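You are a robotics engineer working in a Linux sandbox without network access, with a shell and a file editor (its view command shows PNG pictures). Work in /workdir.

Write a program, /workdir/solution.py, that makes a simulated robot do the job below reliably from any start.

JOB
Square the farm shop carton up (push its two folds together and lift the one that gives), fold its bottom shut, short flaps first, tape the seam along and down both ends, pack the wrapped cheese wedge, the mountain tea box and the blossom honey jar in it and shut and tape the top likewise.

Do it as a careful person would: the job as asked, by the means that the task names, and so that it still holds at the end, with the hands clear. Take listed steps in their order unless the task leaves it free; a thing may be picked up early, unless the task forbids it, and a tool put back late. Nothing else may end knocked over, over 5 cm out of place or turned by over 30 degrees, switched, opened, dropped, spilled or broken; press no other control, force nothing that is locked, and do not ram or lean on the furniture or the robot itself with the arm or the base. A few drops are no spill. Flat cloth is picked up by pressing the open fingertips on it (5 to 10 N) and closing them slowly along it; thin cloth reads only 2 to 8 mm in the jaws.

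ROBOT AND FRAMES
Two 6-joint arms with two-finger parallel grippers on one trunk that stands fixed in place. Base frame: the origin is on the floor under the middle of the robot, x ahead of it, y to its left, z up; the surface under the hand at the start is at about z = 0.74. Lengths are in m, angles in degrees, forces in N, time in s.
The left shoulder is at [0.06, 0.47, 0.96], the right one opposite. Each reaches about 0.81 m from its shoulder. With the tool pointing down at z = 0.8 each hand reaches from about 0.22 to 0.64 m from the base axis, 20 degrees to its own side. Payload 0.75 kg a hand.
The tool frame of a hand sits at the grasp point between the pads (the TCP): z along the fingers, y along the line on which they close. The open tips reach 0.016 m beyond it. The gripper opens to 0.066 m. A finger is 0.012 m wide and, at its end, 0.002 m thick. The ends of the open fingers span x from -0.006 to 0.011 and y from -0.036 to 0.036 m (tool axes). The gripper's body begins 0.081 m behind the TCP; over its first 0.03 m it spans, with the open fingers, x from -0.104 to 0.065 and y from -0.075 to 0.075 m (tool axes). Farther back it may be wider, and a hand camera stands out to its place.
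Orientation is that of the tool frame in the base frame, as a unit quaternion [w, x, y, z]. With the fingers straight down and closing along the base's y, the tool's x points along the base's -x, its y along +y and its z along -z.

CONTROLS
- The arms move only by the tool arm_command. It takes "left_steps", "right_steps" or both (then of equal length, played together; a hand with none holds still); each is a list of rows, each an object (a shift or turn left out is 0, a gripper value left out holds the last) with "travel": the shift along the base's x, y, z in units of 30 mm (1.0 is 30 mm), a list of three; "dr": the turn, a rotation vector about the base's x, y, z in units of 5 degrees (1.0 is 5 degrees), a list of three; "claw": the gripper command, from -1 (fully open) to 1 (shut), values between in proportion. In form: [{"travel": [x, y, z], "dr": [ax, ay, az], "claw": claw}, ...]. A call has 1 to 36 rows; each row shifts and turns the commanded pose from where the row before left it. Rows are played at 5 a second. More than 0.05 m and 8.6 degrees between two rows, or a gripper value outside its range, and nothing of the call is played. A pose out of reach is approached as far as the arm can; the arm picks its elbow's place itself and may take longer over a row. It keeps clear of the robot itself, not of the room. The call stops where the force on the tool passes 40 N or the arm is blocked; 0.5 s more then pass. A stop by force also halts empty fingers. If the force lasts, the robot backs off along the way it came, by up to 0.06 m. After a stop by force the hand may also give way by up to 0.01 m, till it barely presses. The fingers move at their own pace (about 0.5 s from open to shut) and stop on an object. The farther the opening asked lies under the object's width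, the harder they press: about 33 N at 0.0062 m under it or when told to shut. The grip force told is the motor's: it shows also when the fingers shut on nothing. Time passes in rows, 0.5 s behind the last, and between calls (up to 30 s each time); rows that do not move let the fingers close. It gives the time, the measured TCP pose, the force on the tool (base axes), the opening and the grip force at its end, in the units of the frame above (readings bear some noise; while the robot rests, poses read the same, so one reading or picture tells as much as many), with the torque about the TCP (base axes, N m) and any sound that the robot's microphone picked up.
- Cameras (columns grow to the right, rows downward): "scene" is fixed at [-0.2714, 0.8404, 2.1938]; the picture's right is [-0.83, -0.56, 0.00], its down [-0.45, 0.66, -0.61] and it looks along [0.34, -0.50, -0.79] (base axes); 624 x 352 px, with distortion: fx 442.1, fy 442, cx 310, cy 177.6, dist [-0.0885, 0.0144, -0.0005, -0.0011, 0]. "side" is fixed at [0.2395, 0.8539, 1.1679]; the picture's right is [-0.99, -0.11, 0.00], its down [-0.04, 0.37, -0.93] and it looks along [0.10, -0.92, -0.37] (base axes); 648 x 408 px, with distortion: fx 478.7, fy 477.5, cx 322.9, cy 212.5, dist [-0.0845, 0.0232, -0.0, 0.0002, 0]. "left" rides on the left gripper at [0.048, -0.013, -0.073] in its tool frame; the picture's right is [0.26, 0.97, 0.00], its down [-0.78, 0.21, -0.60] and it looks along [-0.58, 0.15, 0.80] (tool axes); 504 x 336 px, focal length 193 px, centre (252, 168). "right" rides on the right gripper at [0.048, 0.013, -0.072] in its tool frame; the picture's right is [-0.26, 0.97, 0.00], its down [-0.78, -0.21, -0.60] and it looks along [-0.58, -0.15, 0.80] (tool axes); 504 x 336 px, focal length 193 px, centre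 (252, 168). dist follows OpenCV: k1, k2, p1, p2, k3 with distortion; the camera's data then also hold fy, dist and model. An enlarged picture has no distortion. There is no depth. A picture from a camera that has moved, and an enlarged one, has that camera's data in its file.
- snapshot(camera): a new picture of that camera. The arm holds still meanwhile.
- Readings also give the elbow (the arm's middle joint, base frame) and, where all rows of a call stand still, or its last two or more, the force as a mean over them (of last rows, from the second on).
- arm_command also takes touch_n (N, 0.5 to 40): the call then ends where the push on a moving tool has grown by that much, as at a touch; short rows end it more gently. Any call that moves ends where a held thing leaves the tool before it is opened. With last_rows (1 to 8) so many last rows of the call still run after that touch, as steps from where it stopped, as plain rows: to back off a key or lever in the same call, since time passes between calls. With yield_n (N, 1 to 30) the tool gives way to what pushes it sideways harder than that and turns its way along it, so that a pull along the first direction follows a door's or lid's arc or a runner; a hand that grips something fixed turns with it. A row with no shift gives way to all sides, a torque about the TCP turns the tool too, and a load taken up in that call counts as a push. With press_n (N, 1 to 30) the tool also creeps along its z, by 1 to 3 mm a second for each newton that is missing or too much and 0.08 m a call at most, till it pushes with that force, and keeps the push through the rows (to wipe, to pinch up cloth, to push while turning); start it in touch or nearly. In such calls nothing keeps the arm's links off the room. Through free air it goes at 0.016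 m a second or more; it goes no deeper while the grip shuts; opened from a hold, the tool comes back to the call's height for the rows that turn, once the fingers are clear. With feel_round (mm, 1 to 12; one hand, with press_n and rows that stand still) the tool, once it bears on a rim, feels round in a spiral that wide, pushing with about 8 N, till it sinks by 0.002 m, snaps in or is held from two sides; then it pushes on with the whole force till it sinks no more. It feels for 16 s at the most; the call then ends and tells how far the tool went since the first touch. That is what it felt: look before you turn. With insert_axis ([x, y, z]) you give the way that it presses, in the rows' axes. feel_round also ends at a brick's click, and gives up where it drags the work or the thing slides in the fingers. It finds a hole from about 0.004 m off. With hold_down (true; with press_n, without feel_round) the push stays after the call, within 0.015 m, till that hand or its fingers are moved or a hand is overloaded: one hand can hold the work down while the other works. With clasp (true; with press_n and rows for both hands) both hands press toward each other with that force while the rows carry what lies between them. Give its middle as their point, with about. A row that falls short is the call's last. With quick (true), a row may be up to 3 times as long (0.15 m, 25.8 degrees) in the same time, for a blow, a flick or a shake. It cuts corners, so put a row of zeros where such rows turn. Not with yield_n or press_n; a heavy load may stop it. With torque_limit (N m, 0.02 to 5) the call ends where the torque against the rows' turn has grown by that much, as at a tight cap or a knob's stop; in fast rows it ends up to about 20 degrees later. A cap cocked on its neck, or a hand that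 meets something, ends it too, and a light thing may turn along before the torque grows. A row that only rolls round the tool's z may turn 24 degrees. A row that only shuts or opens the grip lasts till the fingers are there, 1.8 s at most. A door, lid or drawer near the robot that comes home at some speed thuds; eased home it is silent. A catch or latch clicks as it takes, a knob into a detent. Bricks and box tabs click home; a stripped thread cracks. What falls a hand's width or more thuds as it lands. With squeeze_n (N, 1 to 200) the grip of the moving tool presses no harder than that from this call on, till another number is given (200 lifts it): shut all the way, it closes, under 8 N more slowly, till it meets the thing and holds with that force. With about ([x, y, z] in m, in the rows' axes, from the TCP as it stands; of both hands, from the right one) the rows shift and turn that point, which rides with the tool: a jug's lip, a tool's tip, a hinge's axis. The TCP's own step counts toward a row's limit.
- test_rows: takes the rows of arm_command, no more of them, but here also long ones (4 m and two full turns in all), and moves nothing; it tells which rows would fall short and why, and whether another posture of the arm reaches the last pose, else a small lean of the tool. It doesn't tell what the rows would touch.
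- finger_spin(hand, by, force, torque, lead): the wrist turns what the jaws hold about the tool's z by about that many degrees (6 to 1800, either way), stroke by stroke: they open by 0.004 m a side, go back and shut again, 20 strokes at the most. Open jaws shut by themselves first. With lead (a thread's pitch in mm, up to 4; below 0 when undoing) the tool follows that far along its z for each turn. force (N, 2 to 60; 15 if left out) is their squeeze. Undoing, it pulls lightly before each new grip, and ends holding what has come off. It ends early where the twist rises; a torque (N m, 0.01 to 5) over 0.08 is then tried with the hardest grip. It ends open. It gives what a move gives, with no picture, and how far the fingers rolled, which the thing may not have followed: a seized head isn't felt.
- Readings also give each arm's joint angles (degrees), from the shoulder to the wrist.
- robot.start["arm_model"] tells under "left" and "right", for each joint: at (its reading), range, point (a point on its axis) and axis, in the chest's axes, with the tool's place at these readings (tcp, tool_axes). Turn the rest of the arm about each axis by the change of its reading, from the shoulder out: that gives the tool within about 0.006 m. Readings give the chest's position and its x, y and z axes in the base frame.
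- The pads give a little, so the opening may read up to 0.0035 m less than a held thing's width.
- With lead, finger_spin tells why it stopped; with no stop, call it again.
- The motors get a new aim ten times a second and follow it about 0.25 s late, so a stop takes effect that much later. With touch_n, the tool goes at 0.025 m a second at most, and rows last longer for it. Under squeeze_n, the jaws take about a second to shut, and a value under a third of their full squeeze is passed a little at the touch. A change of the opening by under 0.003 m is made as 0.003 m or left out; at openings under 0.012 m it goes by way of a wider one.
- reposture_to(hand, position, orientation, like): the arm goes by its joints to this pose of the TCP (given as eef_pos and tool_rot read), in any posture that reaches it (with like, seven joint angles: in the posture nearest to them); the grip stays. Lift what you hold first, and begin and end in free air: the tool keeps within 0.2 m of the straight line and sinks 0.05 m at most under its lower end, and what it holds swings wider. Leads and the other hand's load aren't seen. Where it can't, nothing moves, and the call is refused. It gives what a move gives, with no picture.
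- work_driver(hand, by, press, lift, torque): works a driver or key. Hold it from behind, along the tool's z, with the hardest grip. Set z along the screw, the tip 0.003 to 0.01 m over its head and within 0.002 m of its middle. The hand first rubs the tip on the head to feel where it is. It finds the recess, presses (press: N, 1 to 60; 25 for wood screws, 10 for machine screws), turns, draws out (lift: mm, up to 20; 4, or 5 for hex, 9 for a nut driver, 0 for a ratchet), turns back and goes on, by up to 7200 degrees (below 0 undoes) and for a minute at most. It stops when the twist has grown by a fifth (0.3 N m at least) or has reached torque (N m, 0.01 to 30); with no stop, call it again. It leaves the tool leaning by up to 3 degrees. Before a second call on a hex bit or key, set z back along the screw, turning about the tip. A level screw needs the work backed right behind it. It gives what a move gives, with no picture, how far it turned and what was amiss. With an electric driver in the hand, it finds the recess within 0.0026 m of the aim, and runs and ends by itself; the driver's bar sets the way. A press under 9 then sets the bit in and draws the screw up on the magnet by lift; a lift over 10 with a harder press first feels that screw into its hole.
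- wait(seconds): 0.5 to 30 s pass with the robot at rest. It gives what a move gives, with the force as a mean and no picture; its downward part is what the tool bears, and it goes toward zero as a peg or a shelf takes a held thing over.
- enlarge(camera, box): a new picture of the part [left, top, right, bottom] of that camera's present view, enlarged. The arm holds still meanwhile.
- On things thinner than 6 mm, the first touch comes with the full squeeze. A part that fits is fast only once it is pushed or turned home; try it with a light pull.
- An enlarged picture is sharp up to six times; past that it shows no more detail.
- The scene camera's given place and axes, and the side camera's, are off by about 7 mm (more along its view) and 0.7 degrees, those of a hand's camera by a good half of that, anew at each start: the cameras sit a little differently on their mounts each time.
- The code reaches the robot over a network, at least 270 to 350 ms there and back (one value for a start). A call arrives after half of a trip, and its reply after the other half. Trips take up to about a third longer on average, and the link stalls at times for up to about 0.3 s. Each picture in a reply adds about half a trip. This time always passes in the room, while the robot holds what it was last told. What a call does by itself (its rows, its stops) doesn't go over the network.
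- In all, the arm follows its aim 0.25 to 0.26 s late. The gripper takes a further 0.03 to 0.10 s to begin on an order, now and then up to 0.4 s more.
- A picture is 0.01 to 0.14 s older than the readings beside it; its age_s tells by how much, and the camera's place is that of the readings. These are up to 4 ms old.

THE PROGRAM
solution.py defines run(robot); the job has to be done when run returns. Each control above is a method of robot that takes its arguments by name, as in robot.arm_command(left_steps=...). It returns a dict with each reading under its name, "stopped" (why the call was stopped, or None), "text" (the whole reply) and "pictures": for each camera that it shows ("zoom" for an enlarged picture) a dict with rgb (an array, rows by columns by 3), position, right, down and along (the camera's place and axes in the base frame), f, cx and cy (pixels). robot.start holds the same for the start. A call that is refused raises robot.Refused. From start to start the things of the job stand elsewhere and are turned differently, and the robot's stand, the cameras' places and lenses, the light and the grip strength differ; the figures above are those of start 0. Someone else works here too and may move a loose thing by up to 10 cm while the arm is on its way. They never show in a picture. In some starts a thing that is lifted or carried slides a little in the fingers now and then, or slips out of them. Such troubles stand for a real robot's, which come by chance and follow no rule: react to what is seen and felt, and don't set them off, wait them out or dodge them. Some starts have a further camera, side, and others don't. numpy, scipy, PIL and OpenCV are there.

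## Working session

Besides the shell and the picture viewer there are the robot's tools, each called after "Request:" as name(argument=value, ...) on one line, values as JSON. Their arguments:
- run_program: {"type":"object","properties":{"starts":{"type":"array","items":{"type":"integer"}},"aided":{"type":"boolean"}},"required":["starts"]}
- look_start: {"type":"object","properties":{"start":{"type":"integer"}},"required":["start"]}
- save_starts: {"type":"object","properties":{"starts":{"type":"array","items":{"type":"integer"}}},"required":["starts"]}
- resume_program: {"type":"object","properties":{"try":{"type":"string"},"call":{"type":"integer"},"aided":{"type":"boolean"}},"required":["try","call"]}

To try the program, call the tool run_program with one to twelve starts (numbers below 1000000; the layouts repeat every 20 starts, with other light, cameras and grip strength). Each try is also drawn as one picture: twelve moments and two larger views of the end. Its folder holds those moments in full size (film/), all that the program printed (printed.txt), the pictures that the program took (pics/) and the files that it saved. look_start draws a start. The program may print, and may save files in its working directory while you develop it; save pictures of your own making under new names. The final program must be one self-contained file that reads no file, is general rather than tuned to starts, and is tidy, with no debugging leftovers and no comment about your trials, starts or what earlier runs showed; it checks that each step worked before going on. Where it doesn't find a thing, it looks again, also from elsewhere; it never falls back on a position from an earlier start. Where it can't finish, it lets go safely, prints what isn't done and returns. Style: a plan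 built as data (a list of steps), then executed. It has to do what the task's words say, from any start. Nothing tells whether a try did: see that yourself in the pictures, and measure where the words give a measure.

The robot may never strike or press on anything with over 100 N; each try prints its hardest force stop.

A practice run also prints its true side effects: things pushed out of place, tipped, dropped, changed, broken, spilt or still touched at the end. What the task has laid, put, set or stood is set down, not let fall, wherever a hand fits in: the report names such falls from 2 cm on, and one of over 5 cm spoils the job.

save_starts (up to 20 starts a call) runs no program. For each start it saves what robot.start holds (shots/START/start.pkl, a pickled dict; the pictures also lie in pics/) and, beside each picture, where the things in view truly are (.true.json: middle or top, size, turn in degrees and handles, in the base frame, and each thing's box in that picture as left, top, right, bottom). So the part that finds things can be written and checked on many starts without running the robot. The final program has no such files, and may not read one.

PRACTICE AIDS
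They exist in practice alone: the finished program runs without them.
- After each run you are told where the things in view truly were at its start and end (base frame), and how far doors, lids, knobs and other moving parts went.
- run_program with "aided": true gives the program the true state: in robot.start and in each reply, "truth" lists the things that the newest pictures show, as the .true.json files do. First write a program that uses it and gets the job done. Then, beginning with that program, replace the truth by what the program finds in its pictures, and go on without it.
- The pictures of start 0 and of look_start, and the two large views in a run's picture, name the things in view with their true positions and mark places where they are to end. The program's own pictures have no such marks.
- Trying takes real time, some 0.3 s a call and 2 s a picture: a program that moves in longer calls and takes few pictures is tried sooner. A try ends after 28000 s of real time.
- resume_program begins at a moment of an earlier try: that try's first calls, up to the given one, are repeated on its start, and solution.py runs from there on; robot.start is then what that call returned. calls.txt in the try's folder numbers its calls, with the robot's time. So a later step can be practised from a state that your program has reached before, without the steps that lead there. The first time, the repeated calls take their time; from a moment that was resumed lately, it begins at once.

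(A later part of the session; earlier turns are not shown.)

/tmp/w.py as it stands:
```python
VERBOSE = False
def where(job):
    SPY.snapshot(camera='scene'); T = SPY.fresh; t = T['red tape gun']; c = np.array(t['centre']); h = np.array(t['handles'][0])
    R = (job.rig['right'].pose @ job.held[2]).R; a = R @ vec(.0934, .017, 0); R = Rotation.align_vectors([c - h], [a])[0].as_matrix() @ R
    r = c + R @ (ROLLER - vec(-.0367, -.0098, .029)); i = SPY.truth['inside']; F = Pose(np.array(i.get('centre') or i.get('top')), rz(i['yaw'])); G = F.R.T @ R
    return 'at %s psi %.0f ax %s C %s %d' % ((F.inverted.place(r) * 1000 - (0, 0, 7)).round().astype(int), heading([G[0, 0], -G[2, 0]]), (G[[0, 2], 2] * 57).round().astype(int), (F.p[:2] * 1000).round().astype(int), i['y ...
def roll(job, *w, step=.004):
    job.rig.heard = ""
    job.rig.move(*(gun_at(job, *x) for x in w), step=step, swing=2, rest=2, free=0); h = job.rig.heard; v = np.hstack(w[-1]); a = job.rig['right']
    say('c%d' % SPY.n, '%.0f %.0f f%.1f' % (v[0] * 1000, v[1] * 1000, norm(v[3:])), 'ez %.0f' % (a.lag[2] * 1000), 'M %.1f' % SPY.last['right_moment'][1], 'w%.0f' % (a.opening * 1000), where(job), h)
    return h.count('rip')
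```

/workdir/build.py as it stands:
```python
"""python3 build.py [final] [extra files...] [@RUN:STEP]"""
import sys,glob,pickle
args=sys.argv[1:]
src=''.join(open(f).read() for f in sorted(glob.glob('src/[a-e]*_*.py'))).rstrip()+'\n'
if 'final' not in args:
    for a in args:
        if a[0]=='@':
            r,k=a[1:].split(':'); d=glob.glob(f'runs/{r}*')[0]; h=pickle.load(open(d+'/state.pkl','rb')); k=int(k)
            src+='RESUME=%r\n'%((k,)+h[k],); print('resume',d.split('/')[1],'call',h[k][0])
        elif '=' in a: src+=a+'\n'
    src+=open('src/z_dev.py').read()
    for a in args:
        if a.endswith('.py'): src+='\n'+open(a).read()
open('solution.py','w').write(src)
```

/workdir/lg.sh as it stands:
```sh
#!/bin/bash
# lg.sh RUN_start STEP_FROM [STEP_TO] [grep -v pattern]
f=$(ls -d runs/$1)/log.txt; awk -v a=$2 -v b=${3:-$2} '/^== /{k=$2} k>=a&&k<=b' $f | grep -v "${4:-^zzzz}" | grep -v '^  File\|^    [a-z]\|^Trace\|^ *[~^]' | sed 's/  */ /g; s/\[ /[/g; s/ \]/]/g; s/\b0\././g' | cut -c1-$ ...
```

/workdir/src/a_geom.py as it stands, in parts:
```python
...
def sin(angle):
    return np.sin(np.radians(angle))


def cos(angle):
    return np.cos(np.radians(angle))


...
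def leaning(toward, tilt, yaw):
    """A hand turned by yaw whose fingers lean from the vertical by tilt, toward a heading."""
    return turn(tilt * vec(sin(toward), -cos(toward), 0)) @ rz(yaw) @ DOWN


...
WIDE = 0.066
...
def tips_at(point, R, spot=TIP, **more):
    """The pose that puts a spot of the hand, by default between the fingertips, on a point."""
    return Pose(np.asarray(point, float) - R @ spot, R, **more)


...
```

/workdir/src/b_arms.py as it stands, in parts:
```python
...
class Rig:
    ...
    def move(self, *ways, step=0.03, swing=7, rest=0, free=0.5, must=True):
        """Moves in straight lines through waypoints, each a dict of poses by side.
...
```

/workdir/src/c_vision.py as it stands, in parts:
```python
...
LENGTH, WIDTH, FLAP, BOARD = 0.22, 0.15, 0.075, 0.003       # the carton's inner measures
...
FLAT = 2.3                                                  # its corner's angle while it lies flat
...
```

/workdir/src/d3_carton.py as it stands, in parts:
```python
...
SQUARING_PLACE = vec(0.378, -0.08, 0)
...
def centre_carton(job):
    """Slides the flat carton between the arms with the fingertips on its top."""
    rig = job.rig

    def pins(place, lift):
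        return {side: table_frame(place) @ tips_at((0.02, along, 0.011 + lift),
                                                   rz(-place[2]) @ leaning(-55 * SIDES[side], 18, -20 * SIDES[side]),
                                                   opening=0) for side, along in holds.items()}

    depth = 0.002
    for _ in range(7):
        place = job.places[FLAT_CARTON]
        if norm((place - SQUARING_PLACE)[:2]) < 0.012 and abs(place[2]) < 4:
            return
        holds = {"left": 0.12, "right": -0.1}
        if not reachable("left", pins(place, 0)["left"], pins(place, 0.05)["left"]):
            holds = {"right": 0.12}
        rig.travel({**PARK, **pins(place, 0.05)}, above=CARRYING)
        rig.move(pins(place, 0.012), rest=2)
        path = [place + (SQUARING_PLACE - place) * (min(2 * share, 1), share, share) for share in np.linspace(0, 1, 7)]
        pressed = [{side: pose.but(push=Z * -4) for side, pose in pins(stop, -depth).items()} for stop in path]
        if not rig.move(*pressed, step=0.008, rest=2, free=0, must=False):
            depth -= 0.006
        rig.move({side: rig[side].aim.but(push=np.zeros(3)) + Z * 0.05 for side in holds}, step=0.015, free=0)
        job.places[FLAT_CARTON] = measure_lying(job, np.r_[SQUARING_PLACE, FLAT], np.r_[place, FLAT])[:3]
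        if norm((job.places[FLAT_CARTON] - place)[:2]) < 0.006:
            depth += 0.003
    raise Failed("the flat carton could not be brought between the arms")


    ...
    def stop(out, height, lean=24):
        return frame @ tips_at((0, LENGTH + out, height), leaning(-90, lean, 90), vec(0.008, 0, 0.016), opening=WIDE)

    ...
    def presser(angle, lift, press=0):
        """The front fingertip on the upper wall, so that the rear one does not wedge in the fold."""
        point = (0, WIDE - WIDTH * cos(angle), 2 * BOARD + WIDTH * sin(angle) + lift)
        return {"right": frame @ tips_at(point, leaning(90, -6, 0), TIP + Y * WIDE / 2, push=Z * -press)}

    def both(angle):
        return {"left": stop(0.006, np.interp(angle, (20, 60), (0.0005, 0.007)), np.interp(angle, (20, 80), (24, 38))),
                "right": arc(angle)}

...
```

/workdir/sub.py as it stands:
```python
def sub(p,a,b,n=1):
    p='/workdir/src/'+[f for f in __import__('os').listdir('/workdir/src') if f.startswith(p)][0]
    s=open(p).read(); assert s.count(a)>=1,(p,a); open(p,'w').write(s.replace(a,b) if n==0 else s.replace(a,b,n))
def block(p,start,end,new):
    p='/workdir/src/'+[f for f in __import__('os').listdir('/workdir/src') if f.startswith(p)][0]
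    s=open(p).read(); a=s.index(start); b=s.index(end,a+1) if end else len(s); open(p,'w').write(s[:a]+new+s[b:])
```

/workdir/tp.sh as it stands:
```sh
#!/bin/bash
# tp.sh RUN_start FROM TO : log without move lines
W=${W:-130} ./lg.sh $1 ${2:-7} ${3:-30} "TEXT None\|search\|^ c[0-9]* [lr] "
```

```bash
cd /workdir; python3 - <<'E'
from sub import *
sub('d3','np.r_[SQUARING_PLACE, FLAT], np.r_[place, FLAT])','np.r_[place, FLAT], np.r_[SQUARING_PLACE, FLAT])')
E
python3 build.py; python3 dry2.py 8 10;  python3 build.py x/w.py HALT=1
```

```text
Could not square the carton up: a move leads out of the arms' reach.
Could not square the carton up: a move leads out of the arms' reach.
Could not square the carton up: a move leads out of the arms' reach.
Not done: square the carton up; stand it bottom up; fold the bottom's short flaps; turn the seam toward the robot; fold the bottom's long flaps; take the tape gun; tape the bottom's far end; tape the bottom's seam and near end; put the tape gun back; check the tape gun's place; check the bottom's tape; turn the carton upright; spread the top's long flaps; pack the cheese wedge; pack the tea box; pack the honey jar; fold the top's short flaps; fold the top's long flaps; take the tape gun; tape the top's far end; tape the top's seam and near end; put the tape gun back; check the tape gun's place; check the top's tape.
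calls 102
8 cpu 2 clock 384
   == 3 square the carton FAILED c78 a move leads out of the arms' reach ['square_carton:1190', '_logged_move:1801', 'move:370']
   == 3 square the carton FAILED c89 a move leads out of the arms' reach ['square_carton:1190', '_logged_move:1801', 'move:370']
   == 3 square the carton FAILED c100 a move leads out of the arms' reach ['square_carton:1190', '_logged_move:1801', 'move:370']
Could not square the carton up: a move leads out of the arms' reach.
Could not square the carton up: a move leads out of the arms' reach.
Could not square the carton up: a move leads out of the arms' reach.
Not done: square the carton up; stand it bottom up; fold the bottom's short flaps; turn the seam toward the robot; fold the bottom's long flaps; take the tape gun; tape the bottom's far end; tape the bottom's seam and near end; put the tape gun back; check the tape gun's place; check the bottom's tape; turn the carton upright; spread the top's long flaps; pack the cheese wedge; pack the tea box; pack the honey jar; fold the top's short flaps; fold the top's long flaps; take the tape gun; tape the top's far end; tape the top's seam and near end; put the tape gun back; check the tape gun's place; check the top's tape.
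calls 99
10 cpu 2 clock 360
   == 3 square the carton FAILED c75 a move leads out of the arms' reach ['square_carton:1190', '_logged_move:1801', 'move:370']
   == 3 square the carton FAILED c86 a move leads out of the arms' reach ['square_carton:1190', '_logged_move:1801', 'move:370']
   == 3 square the carton FAILED c97 a move leads out of the arms' reach ['square_carton:1190', '_logged_move:1801', 'move:370']
```

```bash
cd /workdir; python3 - <<'E'
from sub import *
block('d3','    def presser(','    def both(angle)','''    def presser(angle, lift, press=4, opening=0.03):
        """The fingertips on the upper wall, since the rear one would wedge in the closing fold."""
        lean = np.interp(angle, (106, 130), (-6, 10))
        point = (0, WIDE - opening / 2 - WIDTH * cos(angle),
                 2 * BOARD + WIDTH * sin(angle) + abs(sin(lean)) * opening / 2 + lift)
        return {"right": frame @ tips_at(point, leaning(90, lean, 0), opening=opening, push=Z * -press)}

''')
block('d3','        rig.move(presser(104, -0.004, 4), swing=3','        x, y, yaw, corner = measure_lying','''        rig.move(*(presser(104, -0.004, opening=opening) for opening in np.linspace(WIDE, 0.03, 7)), swing=3, free=0)
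        rig.move({"left": stop(0.02, 0.015, 38), **presser(106, -0.004)}, {"left": stop(0.14, 0.08)}, free=0)
        rig.move(*(presser(angle, -0.004) for angle in (115, 125, 137)), step=0.008, rest=8, free=0)
        rig.move(*(presser(angle, lift, 0) for angle, lift in ((125, 0.002), (110, 0.006), (95, 0.015), (90, 0.05))),
                 step=0.008, free=0)
''')
E
python3 build.py; python3 dry2.py 8 10;  python3 build.py x/w.py HALT=1
```

```text
The carton is packed and taped.
calls 326
8 cpu 7 clock 1230
   == 5 fold the bottom's !!! c93 ['gap 0.027']
The carton is packed and taped.
calls 323
10 cpu 7 clock 1201
   == 5 fold the bottom's !!! c90 ['gap 0.027']
```

Request:
run_program(starts=[10,3,14,0], aided=true)

```text
start 10: the program ran to its end; ended at 1662 s after 682 calls; force stops 0; side effects: none; picture: runs/079_start10/film.png
truly, at the start (base frame, m): farm shop carton middle [0.375, -0.125, 0.742], turned -90.0 degrees; wrapped cheese wedge middle [0.377, 0.276, 0.76], turned -153.0 degrees; farm shop carton inside top [0.33, -0.125, 0.818], turned -90.0 degrees; mountain tea box middle [0.527, 0.107, 0.76], turned -171.0 degrees; blossom honey jar middle [0.384, 0.109, 0.771], turned -175.0 degrees; farm shop carton left bottom flap middle [0.29, -0.09, 0.748], turned to 0.0 degrees (shut 90.0, open 0.0); farm shop carton left wall middle [0.375, -0.09, 0.748], turned to 2.0 degrees (shut 90.0, open 0.0); farm shop carton front bottom flap middle [0.286, -0.125, 0.742], turned to 0.0 degrees (shut 90.0, open 0.0); farm shop carton left top flap middle [0.46, -0.09, 0.748], turned to 0.0 degrees (shut 90.0, open 0.0); farm shop carton front top flap middle [0.464, -0.125, 0.742], turned to 0.0 degrees (shut 90.0,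 open 0.0); farm shop carton back bottom flap middle [0.286, -0.275, 0.751], turned to 0.0 degrees (shut 90.0, open 0.0); farm shop carton back wall middle [0.375, -0.275, 0.751], turned to 178.0 degrees (shut 90.0, open 0.0); farm shop carton right bottom flap middle [0.29, -0.31, 0.744], turned to -0.0 degrees (shut 90.0, open 0.0); farm shop carton right wall middle [0.375, -0.31, 0.744], turned to 2.0 degrees (shut 90.0, open 0.0); farm shop carton back top flap middle [0.464, -0.275, 0.751], turned to 0.0 degrees (shut 90.0, open 0.0); farm shop carton right top flap middle [0.46, -0.31, 0.744], turned to -0.0 degrees (shut 90.0, open 0.0)
truly, at the end (base frame, m): farm shop carton middle [0.355, -0.092, 0.792], turned 167.0 degrees; wrapped cheese wedge middle [0.433, -0.038, 0.767], turned -102.0 degrees; farm shop carton inside top [0.372, -0.017, 0.748], turned 167.0 degrees; mountain tea box middle [0.31, -0.005, 0.767], turned -101.0 degrees; blossom honey jar middle [0.377, -0.022, 0.775], turned 113.0 degrees; red tape gun middle [0.422, -0.531, 0.769], turned 8.0 degrees; farm shop carton front top flap middle [0.363, -0.055, 0.843], turned to 90.1 degrees (shut 90.0, open 0.0)
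truly, parts that move: farm shop carton left bottom flap turns from 90 (shut) to 0 (open) degrees: 0 at the start, 0 to 153.6 on the way, 89.7 at the end; farm shop carton left wall turns from 90 (shut) to 0 (open) degrees: 2 at the start, 2 to 135 on the way, 92.4 at the end; farm shop carton front bottom flap turns from 90 (shut) to 0 (open) degrees: 0 at the start, -1.7 to 90.5 on the way, 90 at the end; farm shop carton left top flap turns from 90 (shut) to 0 (open) degrees: 0 at the start, 0 to 132 on the way, 90 at the end; farm shop carton front top flap turns from 90 (shut) to 0 (open) degrees: 0 at the start, -62.7 to 90.3 on the way, 90.1 at the end; farm shop carton back bottom flap turns from 90 (shut) to 0 (open) degrees: 0 at the start, 0 to 90.4 on the way, 90 at the end; farm shop carton back wall turns from 90 (shut) to 0 (open) degrees: 178 at the start, 45 to 178 on the way, 87.6 at the end; farm shop carton right bottom flap turns from 90 (shut) to 0 (open) degrees: -0 at the start, -0 to 158.4 on the way, 89.7 at the end
The carton is packed and taped.
calls 682

start 3: the program ran to its end; ended at 903 s after 327 calls; force stops 0; side effects: none; picture: runs/079_start3/film.png
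truly, at the start (base frame, m): wrapped cheese wedge middle [0.381, 0.008, 0.76], turned -59.0 degrees; farm shop carton inside top [0.343, -0.194, 0.818], turned -103.0 degrees; mountain tea box middle [0.609, 0.056, 0.76], turned 54.0 degrees; blossom honey jar middle [0.504, 0.011, 0.771], turned -97.0 degrees; farm shop carton left wall middle [0.395, -0.17, 0.748], turned to 2.0 degrees (shut 90.0, open 0.0); farm shop carton left bottom flap middle [0.312, -0.151, 0.748], turned to 0.0 degrees (shut 90.0, open 0.0); farm shop carton front bottom flap middle [0.3, -0.184, 0.742], turned to 0.0 degrees (shut 90.0, open 0.0); farm shop carton back wall middle [0.353, -0.35, 0.751], turned to 178.0 degrees (shut 90.0, open 0.0); farm shop carton back bottom flap middle [0.266, -0.33, 0.751], turned to 0.0 degrees (shut 90.0, open 0.0); farm shop carton left top flap middle [0.477, -0.189, 0.748], turned to 0.0 degrees (shut 90.0, open 0.0); farm shop carton front top flap middle [0.473, -0.224, 0.742], turned to 0.0 degrees (shut 90.0, open 0.0); farm shop carton right wall middle [0.345, -0.385, 0.744], turned to 2.0 degrees (shut 90.0, open 0.0); farm shop carton back top flap middle [0.439, -0.37, 0.751], turned to 0.0 degrees (shut 90.0, open 0.0); farm shop carton right bottom flap middle [0.262, -0.365, 0.744], turned to -0.0 degrees (shut 90.0, open 0.0); farm shop carton right top flap middle [0.428, -0.404, 0.744], turned to -0.0 degrees (shut 90.0, open 0.0); leaflet middle [0.691, -0.281, 0.873], turned -90.0 degrees
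truly, at the end (base frame, m): farm shop carton middle [0.309, -0.082, 0.854], turned -107.0 degrees; wrapped cheese wedge middle [0.578, 0.252, 0.76], turned 1.0 degrees; farm shop carton inside top [0.289, 0.004, 0.857], turned -107.0 degrees; mountain tea box middle [0.579, 0.157, 0.76], turned -1.0 degrees; blossom honey jar middle [0.263, 0.198, 0.771], turned -67.0 degrees; farm shop carton right wall middle [0.331, -0.013, 0.965], turned to 92.4 degrees (shut 90.0, open 0.0); farm shop carton right top flap middle [0.412, -0.038, 0.965], turned to 0.0 degrees (shut 90.0, open 0.0); farm shop carton right bottom flap middle [0.287, 0.001, 0.927], turned to 91.1 degrees (shut 90.0, open 0.0); farm shop carton back wall middle [0.355, 0.065, 0.853], turned to 87.6 degrees (shut 90.0, open 0.0); farm shop carton back bottom flap middle [0.295, 0.043, 0.852], turned to 90.4 degrees (shut 90.0, open 0.0); farm shop carton front top flap middle [0.394, -0.108, 0.854], turned to 0.3 degrees (shut 90.0, open 0.0); farm shop carton back top flap middle [0.439, 0.038, 0.853], turned to 1.3 degrees (shut 90.0, open 0.0); farm shop carton front bottom flap middle [0.272, -0.031, 0.855], turned to 90.3 degrees (shut 90.0, open 0.0); farm shop carton left bottom flap middle [0.292, 0.009, 0.78], turned to 94.8 degrees (shut 90.0, open 0.0); farm shop carton left wall middle [0.333, -0.004, 0.742], turned to 92.4 degrees (shut 90.0, open 0.0)
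truly, parts that move: farm shop carton left wall turns from 90 (shut) to 0 (open) degrees: 2 at the start, 2 to 135 on the way, 92.4 at the end; farm shop carton left bottom flap turns from 90 (shut) to 0 (open) degrees: 0 at the start, 0 to 157.6 on the way, 94.8 at the end; farm shop carton front bottom flap turns from 90 (shut) to 0 (open) degrees: 0 at the start, -1.5 to 90.4 on the way, 90.3 at the end; farm shop carton back wall turns from 90 (shut) to 0 (open) degrees: 178 at the start, 45 to 178 on the way, 87.6 at the end; farm shop carton back bottom flap turns from 90 (shut) to 0 (open) degrees: 0 at the start, 0 to 90.5 on the way, 90.4 at the end; farm shop carton left top flap turns from 90 (shut) to 0 (open) degrees: 0 at the start, 0 to 1.2 on the way, 1.2 at the end; farm shop carton front top flap turns from 90 (shut) to 0 (open) degrees: 0 at the start, -0.5 to 3.2 on the way, 0.3 at the end; farm shop carton right wall turns from 90 (shut) to 0 (open) degrees: 2 at the start, 2 to 135 on the way, 92.4 at the end
calls 327

start 14: the program ran to its end; ended at 596 s after 209 calls; force stops 0; side effects: parcel back bottom is still touched; parcel front bottom is still touched; parcel gun is still touched; picture: runs/079_start14/film.png
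truly, at the start (base frame, m): farm shop carton middle [0.467, -0.264, 0.742], turned -85.0 degrees; wrapped cheese wedge middle [0.42, 0.085, 0.76], turned -38.0 degrees; farm shop carton inside top [0.423, -0.268, 0.818], turned -85.0 degrees; mountain tea box middle [0.535, 0.035, 0.76], turned -91.0 degrees; blossom honey jar middle [0.306, 0.057, 0.771], turned 177.0 degrees; farm shop carton back bottom flap middle [0.391, -0.421, 0.751], turned to 0.0 degrees (shut 90.0, open 0.0); farm shop carton back wall middle [0.48, -0.413, 0.751], turned to 178.0 degrees (shut 90.0, open 0.0); farm shop carton right bottom flap middle [0.398, -0.455, 0.744], turned to -0.0 degrees (shut 90.0, open 0.0); farm shop carton right wall middle [0.482, -0.449, 0.744], turned to 2.0 degrees (shut 90.0, open 0.0); farm shop carton left bottom flap middle [0.379, -0.236, 0.748], turned to 0.0 degrees (shut 90.0, open 0.0); farm shop carton left wall middle [0.464, -0.229, 0.748], turned to 2.0 degrees (shut 90.0, open 0.0); farm shop carton back top flap middle [0.568, -0.406, 0.751], turned to 0.0 degrees (shut 90.0, open 0.0); farm shop carton right top flap middle [0.567, -0.441, 0.744], turned to -0.0 degrees (shut 90.0, open 0.0); farm shop carton front bottom flap middle [0.378, -0.271, 0.742], turned to 0.0 degrees (shut 90.0, open 0.0); farm shop carton left top flap middle [0.549, -0.222, 0.748], turned to 0.0 degrees (shut 90.0, open 0.0); farm shop carton front top flap middle [0.556, -0.257, 0.742], turned to 0.0 degrees (shut 90.0, open 0.0)
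truly, at the end (base frame, m): farm shop carton middle [0.332, -0.089, 0.866], turned -19.0 degrees; wrapped cheese wedge middle [0.581, 0.252, 0.76], turned 0.0 degrees; farm shop carton inside top [0.358, -0.017, 0.911], turned -19.0 degrees; mountain tea box middle [0.583, 0.159, 0.76], turned 0.0 degrees; blossom honey jar middle [0.263, 0.205, 0.771], turned 178.0 degrees; farm shop carton left bottom flap middle [0.285, 0.01, 0.911], turned to 93.5 degrees (shut 90.0, open 0.0); farm shop carton left wall middle [0.249, 0.021, 0.866], turned to 92.2 degrees (shut 90.0, open 0.0); farm shop carton back bottom flap middle [0.364, 0.022, 0.917], turned to 90.4 degrees (shut 90.0, open 0.0); farm shop carton front bottom flap middle [0.345, -0.053, 0.917], turned to 90.4 degrees (shut 90.0, open 0.0); red tape gun middle [0.523, -0.052, 0.998], turned -17.0 degrees; farm shop carton back wall middle [0.377, 0.058, 0.866], turned to 87.8 degrees (shut 90.0, open 0.0); farm shop carton right bottom flap middle [0.424, -0.042, 0.91], turned to 95.1 degrees (shut 90.0, open 0.0); farm shop carton left top flap middle [0.249, 0.021, 0.781], turned to -0.0 degrees (shut 90.0, open 0.0); farm shop carton back top flap middle [0.377, 0.058, 0.778], turned to -0.9 degrees (shut 90.0, open 0.0); farm shop carton front top flap middle [0.333, -0.087, 0.778], turned to 4.0 degrees (shut 90.0, open 0.0); farm shop carton right wall middle [0.46, -0.052, 0.866], turned to 92.2 degrees (shut 90.0, open 0.0)
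truly, parts that move: farm shop carton back bottom flap turns from 90 (shut) to 0 (open) degrees: 0 at the start, 0 to 90.4 on the way, 90.4 at the end; farm shop carton back wall turns from 90 (shut) to 0 (open) degrees: 178 at the start, 45 to 178 on the way, 87.8 at the end; farm shop carton right bottom flap turns from 90 (shut) to 0 (open) degrees: -0 at the start, -0 to 156.6 on the way, 95.1 at the end; farm shop carton right wall turns from 90 (shut) to 0 (open) degrees: 2 at the start, 2 to 135 on the way, 92.2 at the end; farm shop carton left bottom flap turns from 90 (shut) to 0 (open) degrees: 0 at the start, 0 to 153.7 on the way, 93.5 at the end; farm shop carton left wall turns from 90 (shut) to 0 (open) degrees: 2 at the start, 2 to 135 on the way, 92.2 at the end; farm shop carton back top flap turns from 90 (shut) to 0 (open) degrees: 0 at the start, -1.2 to 0.9 on the way, -0.9 at the end; farm shop carton right top flap turns from 90 (shut) to 0 (open) degrees: -0 at the start, -0 to -0 on the way, 0 at the end
calls 209

start 0: the program ran to its end; ended at 1221 s after 458 calls; force stops 0; side effects: parcel back top is still touched; parcel front top is still touched; parcel gun is still touched; picture: runs/079_start0/film.png
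truly, at the start (base frame, m): farm shop carton middle [0.41, -0.09, 0.742], turned -112.0 degrees; wrapped cheese wedge middle [0.308, 0.318, 0.76], turned -118.0 degrees; farm shop carton inside top [0.369, -0.073, 0.818], turned -112.0 degrees; mountain tea box middle [0.448, 0.152, 0.76], turned 60.0 degrees; blossom honey jar middle [0.26, 0.132, 0.771], turned -87.0 degrees; farm shop carton back bottom flap middle [0.272, -0.195, 0.751], turned to 0.0 degrees (shut 90.0, open 0.0); farm shop carton front bottom flap middle [0.328, -0.056, 0.742], turned to 0.0 degrees (shut 90.0, open 0.0); farm shop carton back wall middle [0.354, -0.229, 0.751], turned to 178.0 degrees (shut 90.0, open 0.0); farm shop carton left bottom flap middle [0.345, -0.025, 0.748], turned to 0.0 degrees (shut 90.0, open 0.0); farm shop carton left wall middle [0.423, -0.057, 0.748], turned to 2.0 degrees (shut 90.0, open 0.0); farm shop carton back top flap middle [0.436, -0.262, 0.751], turned to 0.0 degrees (shut 90.0, open 0.0); farm shop carton front top flap middle [0.493, -0.123, 0.742], turned to 0.0 degrees (shut 90.0, open 0.0); farm shop carton left top flap middle [0.502, -0.089, 0.748], turned to 0.0 degrees (shut 90.0, open 0.0); leaflet middle [0.66, -0.177, 0.873], turned -91.0 degrees; red tape gun middle [0.365, -0.506, 0.769], turned 28.0 degrees
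truly, at the end (base frame, m): farm shop carton middle [0.344, -0.079, 0.792], turned 163.0 degrees; wrapped cheese wedge middle [0.425, -0.033, 0.767], turned -110.0 degrees; farm shop carton inside top [0.366, -0.006, 0.748], turned 163.0 degrees; mountain tea box middle [0.305, 0.009, 0.767], turned -106.0 degrees; blossom honey jar middle [0.368, -0.009, 0.774], turned -166.0 degrees; farm shop carton right top flap middle [0.298, 0.013, 0.839], turned to 90.0 degrees (shut 90.0, open 0.0); farm shop carton right wall middle [0.262, 0.026, 0.792], turned to 92.3 degrees (shut 90.0, open 0.0); farm shop carton back top flap middle [0.384, 0.029, 0.843], turned to 90.2 degrees (shut 90.0, open 0.0); farm shop carton front top flap middle [0.355, -0.043, 0.843], turned to 90.3 degrees (shut 90.0, open 0.0); red tape gun middle [0.529, -0.052, 0.96], turned -37.0 degrees; farm shop carton right bottom flap middle [0.298, 0.013, 0.745], turned to 89.7 degrees (shut 90.0, open 0.0); farm shop carton back wall middle [0.395, 0.066, 0.792], turned to 87.7 degrees (shut 90.0, open 0.0); farm shop carton back bottom flap middle [0.384, 0.029, 0.742], turned to 90.0 degrees (shut 90.0, open 0.0); farm shop carton front bottom flap middle [0.355, -0.043, 0.742], turned to 90.0 degrees (shut 90.0, open 0.0); farm shop carton left top flap middle [0.441, -0.026, 0.839], turned to 90.0 degrees (shut 90.0, open 0.0); farm shop carton left bottom flap middle [0.441, -0.026, 0.745], turned to 89.7 degrees (shut 90.0, open 0.0)
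truly, parts that move: farm shop carton back bottom flap turns from 90 (shut) to 0 (open) degrees: 0 at the start, 0 to 90.2 on the way, 90 at the end; farm shop carton front bottom flap turns from 90 (shut) to 0 (open) degrees: 0 at the start, -1.5 to 90.4 on the way, 90 at the end; farm shop carton back wall turns from 90 (shut) to 0 (open) degrees: 178 at the start, 45 to 178 on the way, 87.7 at the end; farm shop carton left bottom flap turns from 90 (shut) to 0 (open) degrees: 0 at the start, 0 to 154.7 on the way, 89.7 at the end; farm shop carton left wall turns from 90 (shut) to 0 (open) degrees: 2 at the start, 2 to 135 on the way, 92.3 at the end; farm shop carton back top flap turns from 90 (shut) to 0 (open) degrees: 0 at the start, -69 to 90.2 on the way, 90.2 at the end; farm shop carton front top flap turns from 90 (shut) to 0 (open) degrees: 0 at the start, -61.4 to 90.3 on the way, 90.3 at the end; farm shop carton left top flap turns from 90 (shut) to 0 (open) degrees: 0 at the start, 0 to 132 on the way, 90 at the end
calls 458
```

```bash
cd /workdir; cat > st.sh <<'E'
#!/bin/bash
for d in runs/$1_*; do echo "$(basename $d): $(grep '^==' $d/log.txt | tail -1)"; grep -h "FAILED\|Error\|TEXT [^N]\|thud" $d/log.txt | cut -c1-${W:-190}; done
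E
chmod +x st.sh; ./st.sh 079
```

```text
079_start0: == 22 tape the top's far end (call 389)
   FAILED c458 the tape would not stick ['tape_far_end:1640', 'lay:1583']
079_start10: == 26 check the top's tape (call 669)
079_start14: == 9 tape the bottom's far end (call 172)
   FAILED c209 the tape would not stick ['tape_far_end:1640', 'lay:1583']
079_start3: == 14 turn the carton upright (call 316)
   FAILED c327 the carton does not look as it should ['turn_upright:1271', 'measure_carton:907', 'g:1855']
```

```bash
cd /workdir; sed -i 's/s\/\\b0\\.\/.\/g/s\/\\b0\\.\/.\/g; s\/ dC .*\\]\/\/; s\/: rip\/R\//' lg.sh; cat lg.sh | tail -1; ./tp.sh 079_start14 9 9; ./tp.sh 079_start0 9 10;  ./tp.sh 079_start0 22 22
```

```text
f=$(ls -d runs/$1)/log.txt; awk -v a=$2 -v b=${3:-$2} '/^== /{k=$2} k>=a&&k<=b' $f | grep -v "${4:-^zzzz}" | grep -v '^  File\|^    [a-z]\|^Trace\|^ *[~^]' | sed 's/  */ /g; s/\[ /[/g; s/ \]/]/g; s/\b0\././g; s/ dC .*\]//; s/: rip/R/' | cut -c1-${W:-200}
== 9 tape the bottom's far end (call 172)
 HELD c176 tape gun [-4. 2. -2. 3.] sup .57 err mm [-6. -5. .]
c179 125 0 -50 f7.5 e [4 -3 -3] M -1.2 w21 at [124 7 -57] psi 80 ax [3 0] 
c183 125 -11 -50 f8.6 e [5 -3 -2] M -1.4 w21 at [124 -3 -56] psi 81 ax [4 0] 
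c187 125 11 -50 f8.6 e [5 -3 -3] M -1.4 w21 at [125 22 -57] psi 81 ax [3 -1] 
c191 125 0 -50 f9.8 e [6 -3 -3] M -1.5 w21 at [125 8 -58] psi 81 ax [4 0] 
c195 125 -23 -50 f8.6 e [5 -3 -3] M -1.3 w21 at [125 -14 -59] psi 81 ax [2 0] 
c199 125 23 -50 f8.6 e [4 -2 -3] M -1.2 w21 at [124 32 -60] psi 81 ax [4 0] 
c203 125 -6 -50 f10.9 e [4 -4 -3] M -1.6 w22 at [125 2 -60] psi 81 ax [3 0] 
c207 125 6 -50 f10.9 e [4 -3 -1] M -1.5 w22 at [123 15 -61] psi 82 ax [4 0] 
 FAILED c209 the tape would not stick ['tape_far_end:1640', 'lay:1583']
== 9 tape the bottom's far end (call 167)
 HELD c171 tape gun [4. 2. -. 15.] sup .75 err mm [2. 10. -3.]
c174 125 0 -50 f7.5 e [1 0 -3] M -1.2 w22 at [126 -3 -47] psi 78 ax [0 3] R
c176 125 0 -32 f8.2 e [1 0 -4] M -1.2 w22 at [124 -5 -30] psi 79 ax [2 4] R
c178 125 0 -14 f8.2 e [1 0 -5] M -1.2 w22 at [124 -5 -12] psi 79 ax [4 4] R
c182 102 0 12 f11.0 e [13 -5 -25] M -.7 w22 at [126 -22 -7] psi 71 ax [4 -5] R
c186 95 0 12 f11.0 e [0 2 -6] M -.4 w22 at [99 -4 13] psi 73 ax [3 -8] 
c188 95 0 12 f10.0 e [1 2 -5] M .1 w22 at [99 -5 12] psi 73 ax [4 -8] 
c190 76 0 12 f10.0 e [5 -1 -7] M -.1 w22 at [90 -8 12] psi 71 ax [3 -8] R
c192 57 0 12 f10.0 e [7 -1 -6] M -.1 w22 at [76 -8 12] psi 71 ax [3 -8] R
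c194 39 0 12 f10.0 e [6 -2 -7] M -.1 w22 at [55 -11 12] psi 71 ax [3 -8] R
c196 20 0 12 f10.0 e [6 -1 -7] M -.2 w22 at [37 -9 12] psi 71 ax [4 -8] R
== 10 tape the bottom's seam and near end (call 197)
c201 35 0 12 f10.0 e [2 1 -4] M -.8 w22 at [38 -4 12] psi 47 ax [3 -8] R
c203 18 0 12 f10.0 e [4 2 -7] M -.7 w22 at [29 -7 11] psi 44 ax [4 -7] 
c205 1 0 12 f10.0 e [4 1 -7] M -.8 w22 at [12 -9 12] psi 42 ax [2 -7] R
c207 -16 0 12 f10.0 e [4 1 -10] M -.6 w22 at [-4 -8 12] psi 40 ax [3 -7] R
c209 -34 0 12 f10.0 e [4 1 -8] M -.6 w22 at [-20 -11 13] psi 39 ax [2 -7] R
c211 -51 0 12 f10.0 e [2 1 -9] M -.6 w22 at [-41 -13 12] psi 38 ax [3 -6] R
c213 -68 0 12 f10.0 e [3 0 -8] M -.6 w22 at [-58 -14 12] psi 37 ax [2 -7] R
c215 -85 0 12 f10.0 e [4 0 -8] M -.6 w22 at [-73 -11 12] psi 35 ax [2 -7] R
c220 -94 0 12 f9.0 e [4 1 -9] M -.3 w22 at [-84 -8 11] psi 35 ax [2 -7] 
c222 -101 0 12 f9.0 e [4 0 -8] M -.4 w22 at [-90 -11 12] psi 34 ax [1 -7] R
c224 -108 0 12 f9.0 e [2 0 -8] M -.4 w22 at [-99 -9 12] psi 33 ax [2 -7] 
c226 -115 0 12 f9.0 e [-5 -2 -16] M .2 w22 at [-139 -7 -21] psi 44 ax [-1 -10] 
c229 -125 0 -22 f7.0 e [2 -3 -1] M .8 w22 at [-127 -7 -17] psi 14 ax [10 -2] R
c231 -125 0 -22 f7.0 e [3 -3 -1] M .8 w22 at [-127 -4 -17] psi 14 ax [11 -2] 
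c233 -125 0 -39 f7.0 e [3 -3 -1] M .7 w22 at [-126 -4 -29] psi 12 ax [7 -2] R
c235 -125 0 -56 f7.0 e [3 -3 -2] M .8 w22 at [-127 -3 -49] psi 13 ax [8 -1] R
c237 -125 0 -56 f2.1 e [6 0 -7] M .3 w22 at [-128 4 -62] psi 15 ax [9 -1] 
c239 -125 0 -48 f3.0 e [5 0 -8] M .3 w22 at [-128 0 -52] psi 45 ax [8 2] 
c241 -125 0 -48 f4.0 e [2 0 -7] M .5 w22 at [-130 -1 -51] psi 51 ax [9 3] : snap
== 22 tape the top's far end (call 389)
 HELD c393 tape gun [1. 2. -1. 3.] sup .60 err mm [-4. 2. -2.]
c396 125 0 -50 f7.5 e [5 -3 -5] M -1.2 w22 at [125 -15 -54] psi 79 ax [4 4] R
c398 125 0 -32 f8.2 e [5 -3 -10] M -1.4 w22 at [125 -15 -41] psi 79 ax [4 4] 
c400 125 0 -14 f8.2 e [6 -3 -14] M -1.2 w22 at [124 -15 -28] psi 80 ax [2 4] 
c403 137 -11 -50 f0.0 e [1 0 -13] M .3 w22 at [158 -22 -60] psi 72 ax [3 4] : snap
c405 125 -11 -50 f8.6 e [6 -3 -3] M -1.4 w22 at [124 -27 -52] psi 80 ax [4 4] 
c407 125 -11 -32 f9.4 e [5 -3 -6] M -1.5 w22 at [124 -26 -37] psi 80 ax [4 4] 
c409 125 -11 -14 f9.4 e [7 -3 -13] M -1.4 w22 at [124 -30 -25] psi 80 ax [5 5] 
c413 125 11 -50 f8.6 e [5 -3 -5] M -1.5 w22 at [125 -4 -54] psi 80 ax [2 4] R, snap, rip
c415 125 11 -32 f9.4 e [5 -3 -5] M -1.4 w22 at [126 -4 -37] psi 79 ax [5 4] : snap, rip
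c417 137 11 -32 f0.0 e [-1 3 -14] M .5 w22 at [159 7 -44] psi 71 ax [0 3] : snap
c420 125 0 -50 f9.8 e [6 -5 -4] M -1.7 w22 at [126 -16 -55] psi 80 ax [3 4] R
c422 125 0 -32 f10.7 e [3 -3 -8] M -1.7 w23 at [125 -15 -41] psi 79 ax [3 4] 
c424 125 0 -14 f10.7 e [4 -3 -8] M -1.5 w23 at [126 -14 -23] psi 79 ax [3 4] 
c427 137 -23 -50 f0.0 e [3 0 -12] M .3 w22 at [159 -31 -62] psi 73 ax [-1 3] : snap
c429 125 -23 -50 f8.6 e [5 -2 -4] M -1.4 w22 at [125 -38 -55] psi 80 ax [5 4] 
c431 125 -23 -32 f9.4 e [4 -2 -11] M -1.4 w22 at [124 -38 -44] psi 80 ax [3 4] 
c433 125 -23 -14 f9.4 e [6 -3 -13] M -1.4 w22 at [126 -41 -28] psi 80 ax [3 5] 
c437 125 23 -50 f8.6 e [6 -4 -5] M -1.4 w22 at [127 8 -57] psi 79 ax [3 4] R
c439 125 23 -32 f9.4 e [5 -3 -7] M -1.6 w22 at [126 8 -41] psi 80 ax [3 4] : snap, rip
c441 137 23 -32 f0.0 e [-1 2 -15] M .3 w22 at [159 18 -47] psi 72 ax [-1 3] R, snap
c444 125 -6 -50 f10.9 e [3 -4 -5] M -1.8 w23 at [125 -21 -58] psi 79 ax [2 4] 
c446 125 -6 -32 f11.9 e [3 -3 -8] M -1.7 w24 at [125 -27 -42] psi 80 ax [6 6] 
c448 125 -6 -14 f11.9 e [1 -1 -9] M -1.6 w24 at [125 -29 -23] psi 80 ax [6 7] 
c452 125 6 -50 f10.9 e [5 -3 -2] M -1.9 w21 at [124 -24 -59] psi 81 ax [7 7] 
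c454 125 6 -32 f11.9 e [2 -2 -10] M -2.0 w22 at [127 -26 -48] psi 80 ax [8 8] 
c456 125 6 -14 f11.9 e [2 -2 -12] M -1.6 w22 at [126 -33 -30] psi 80 ax [10 10] 
 FAILED c458 the tape would not stick ['tape_far_end:1640', 'lay:1583']
```

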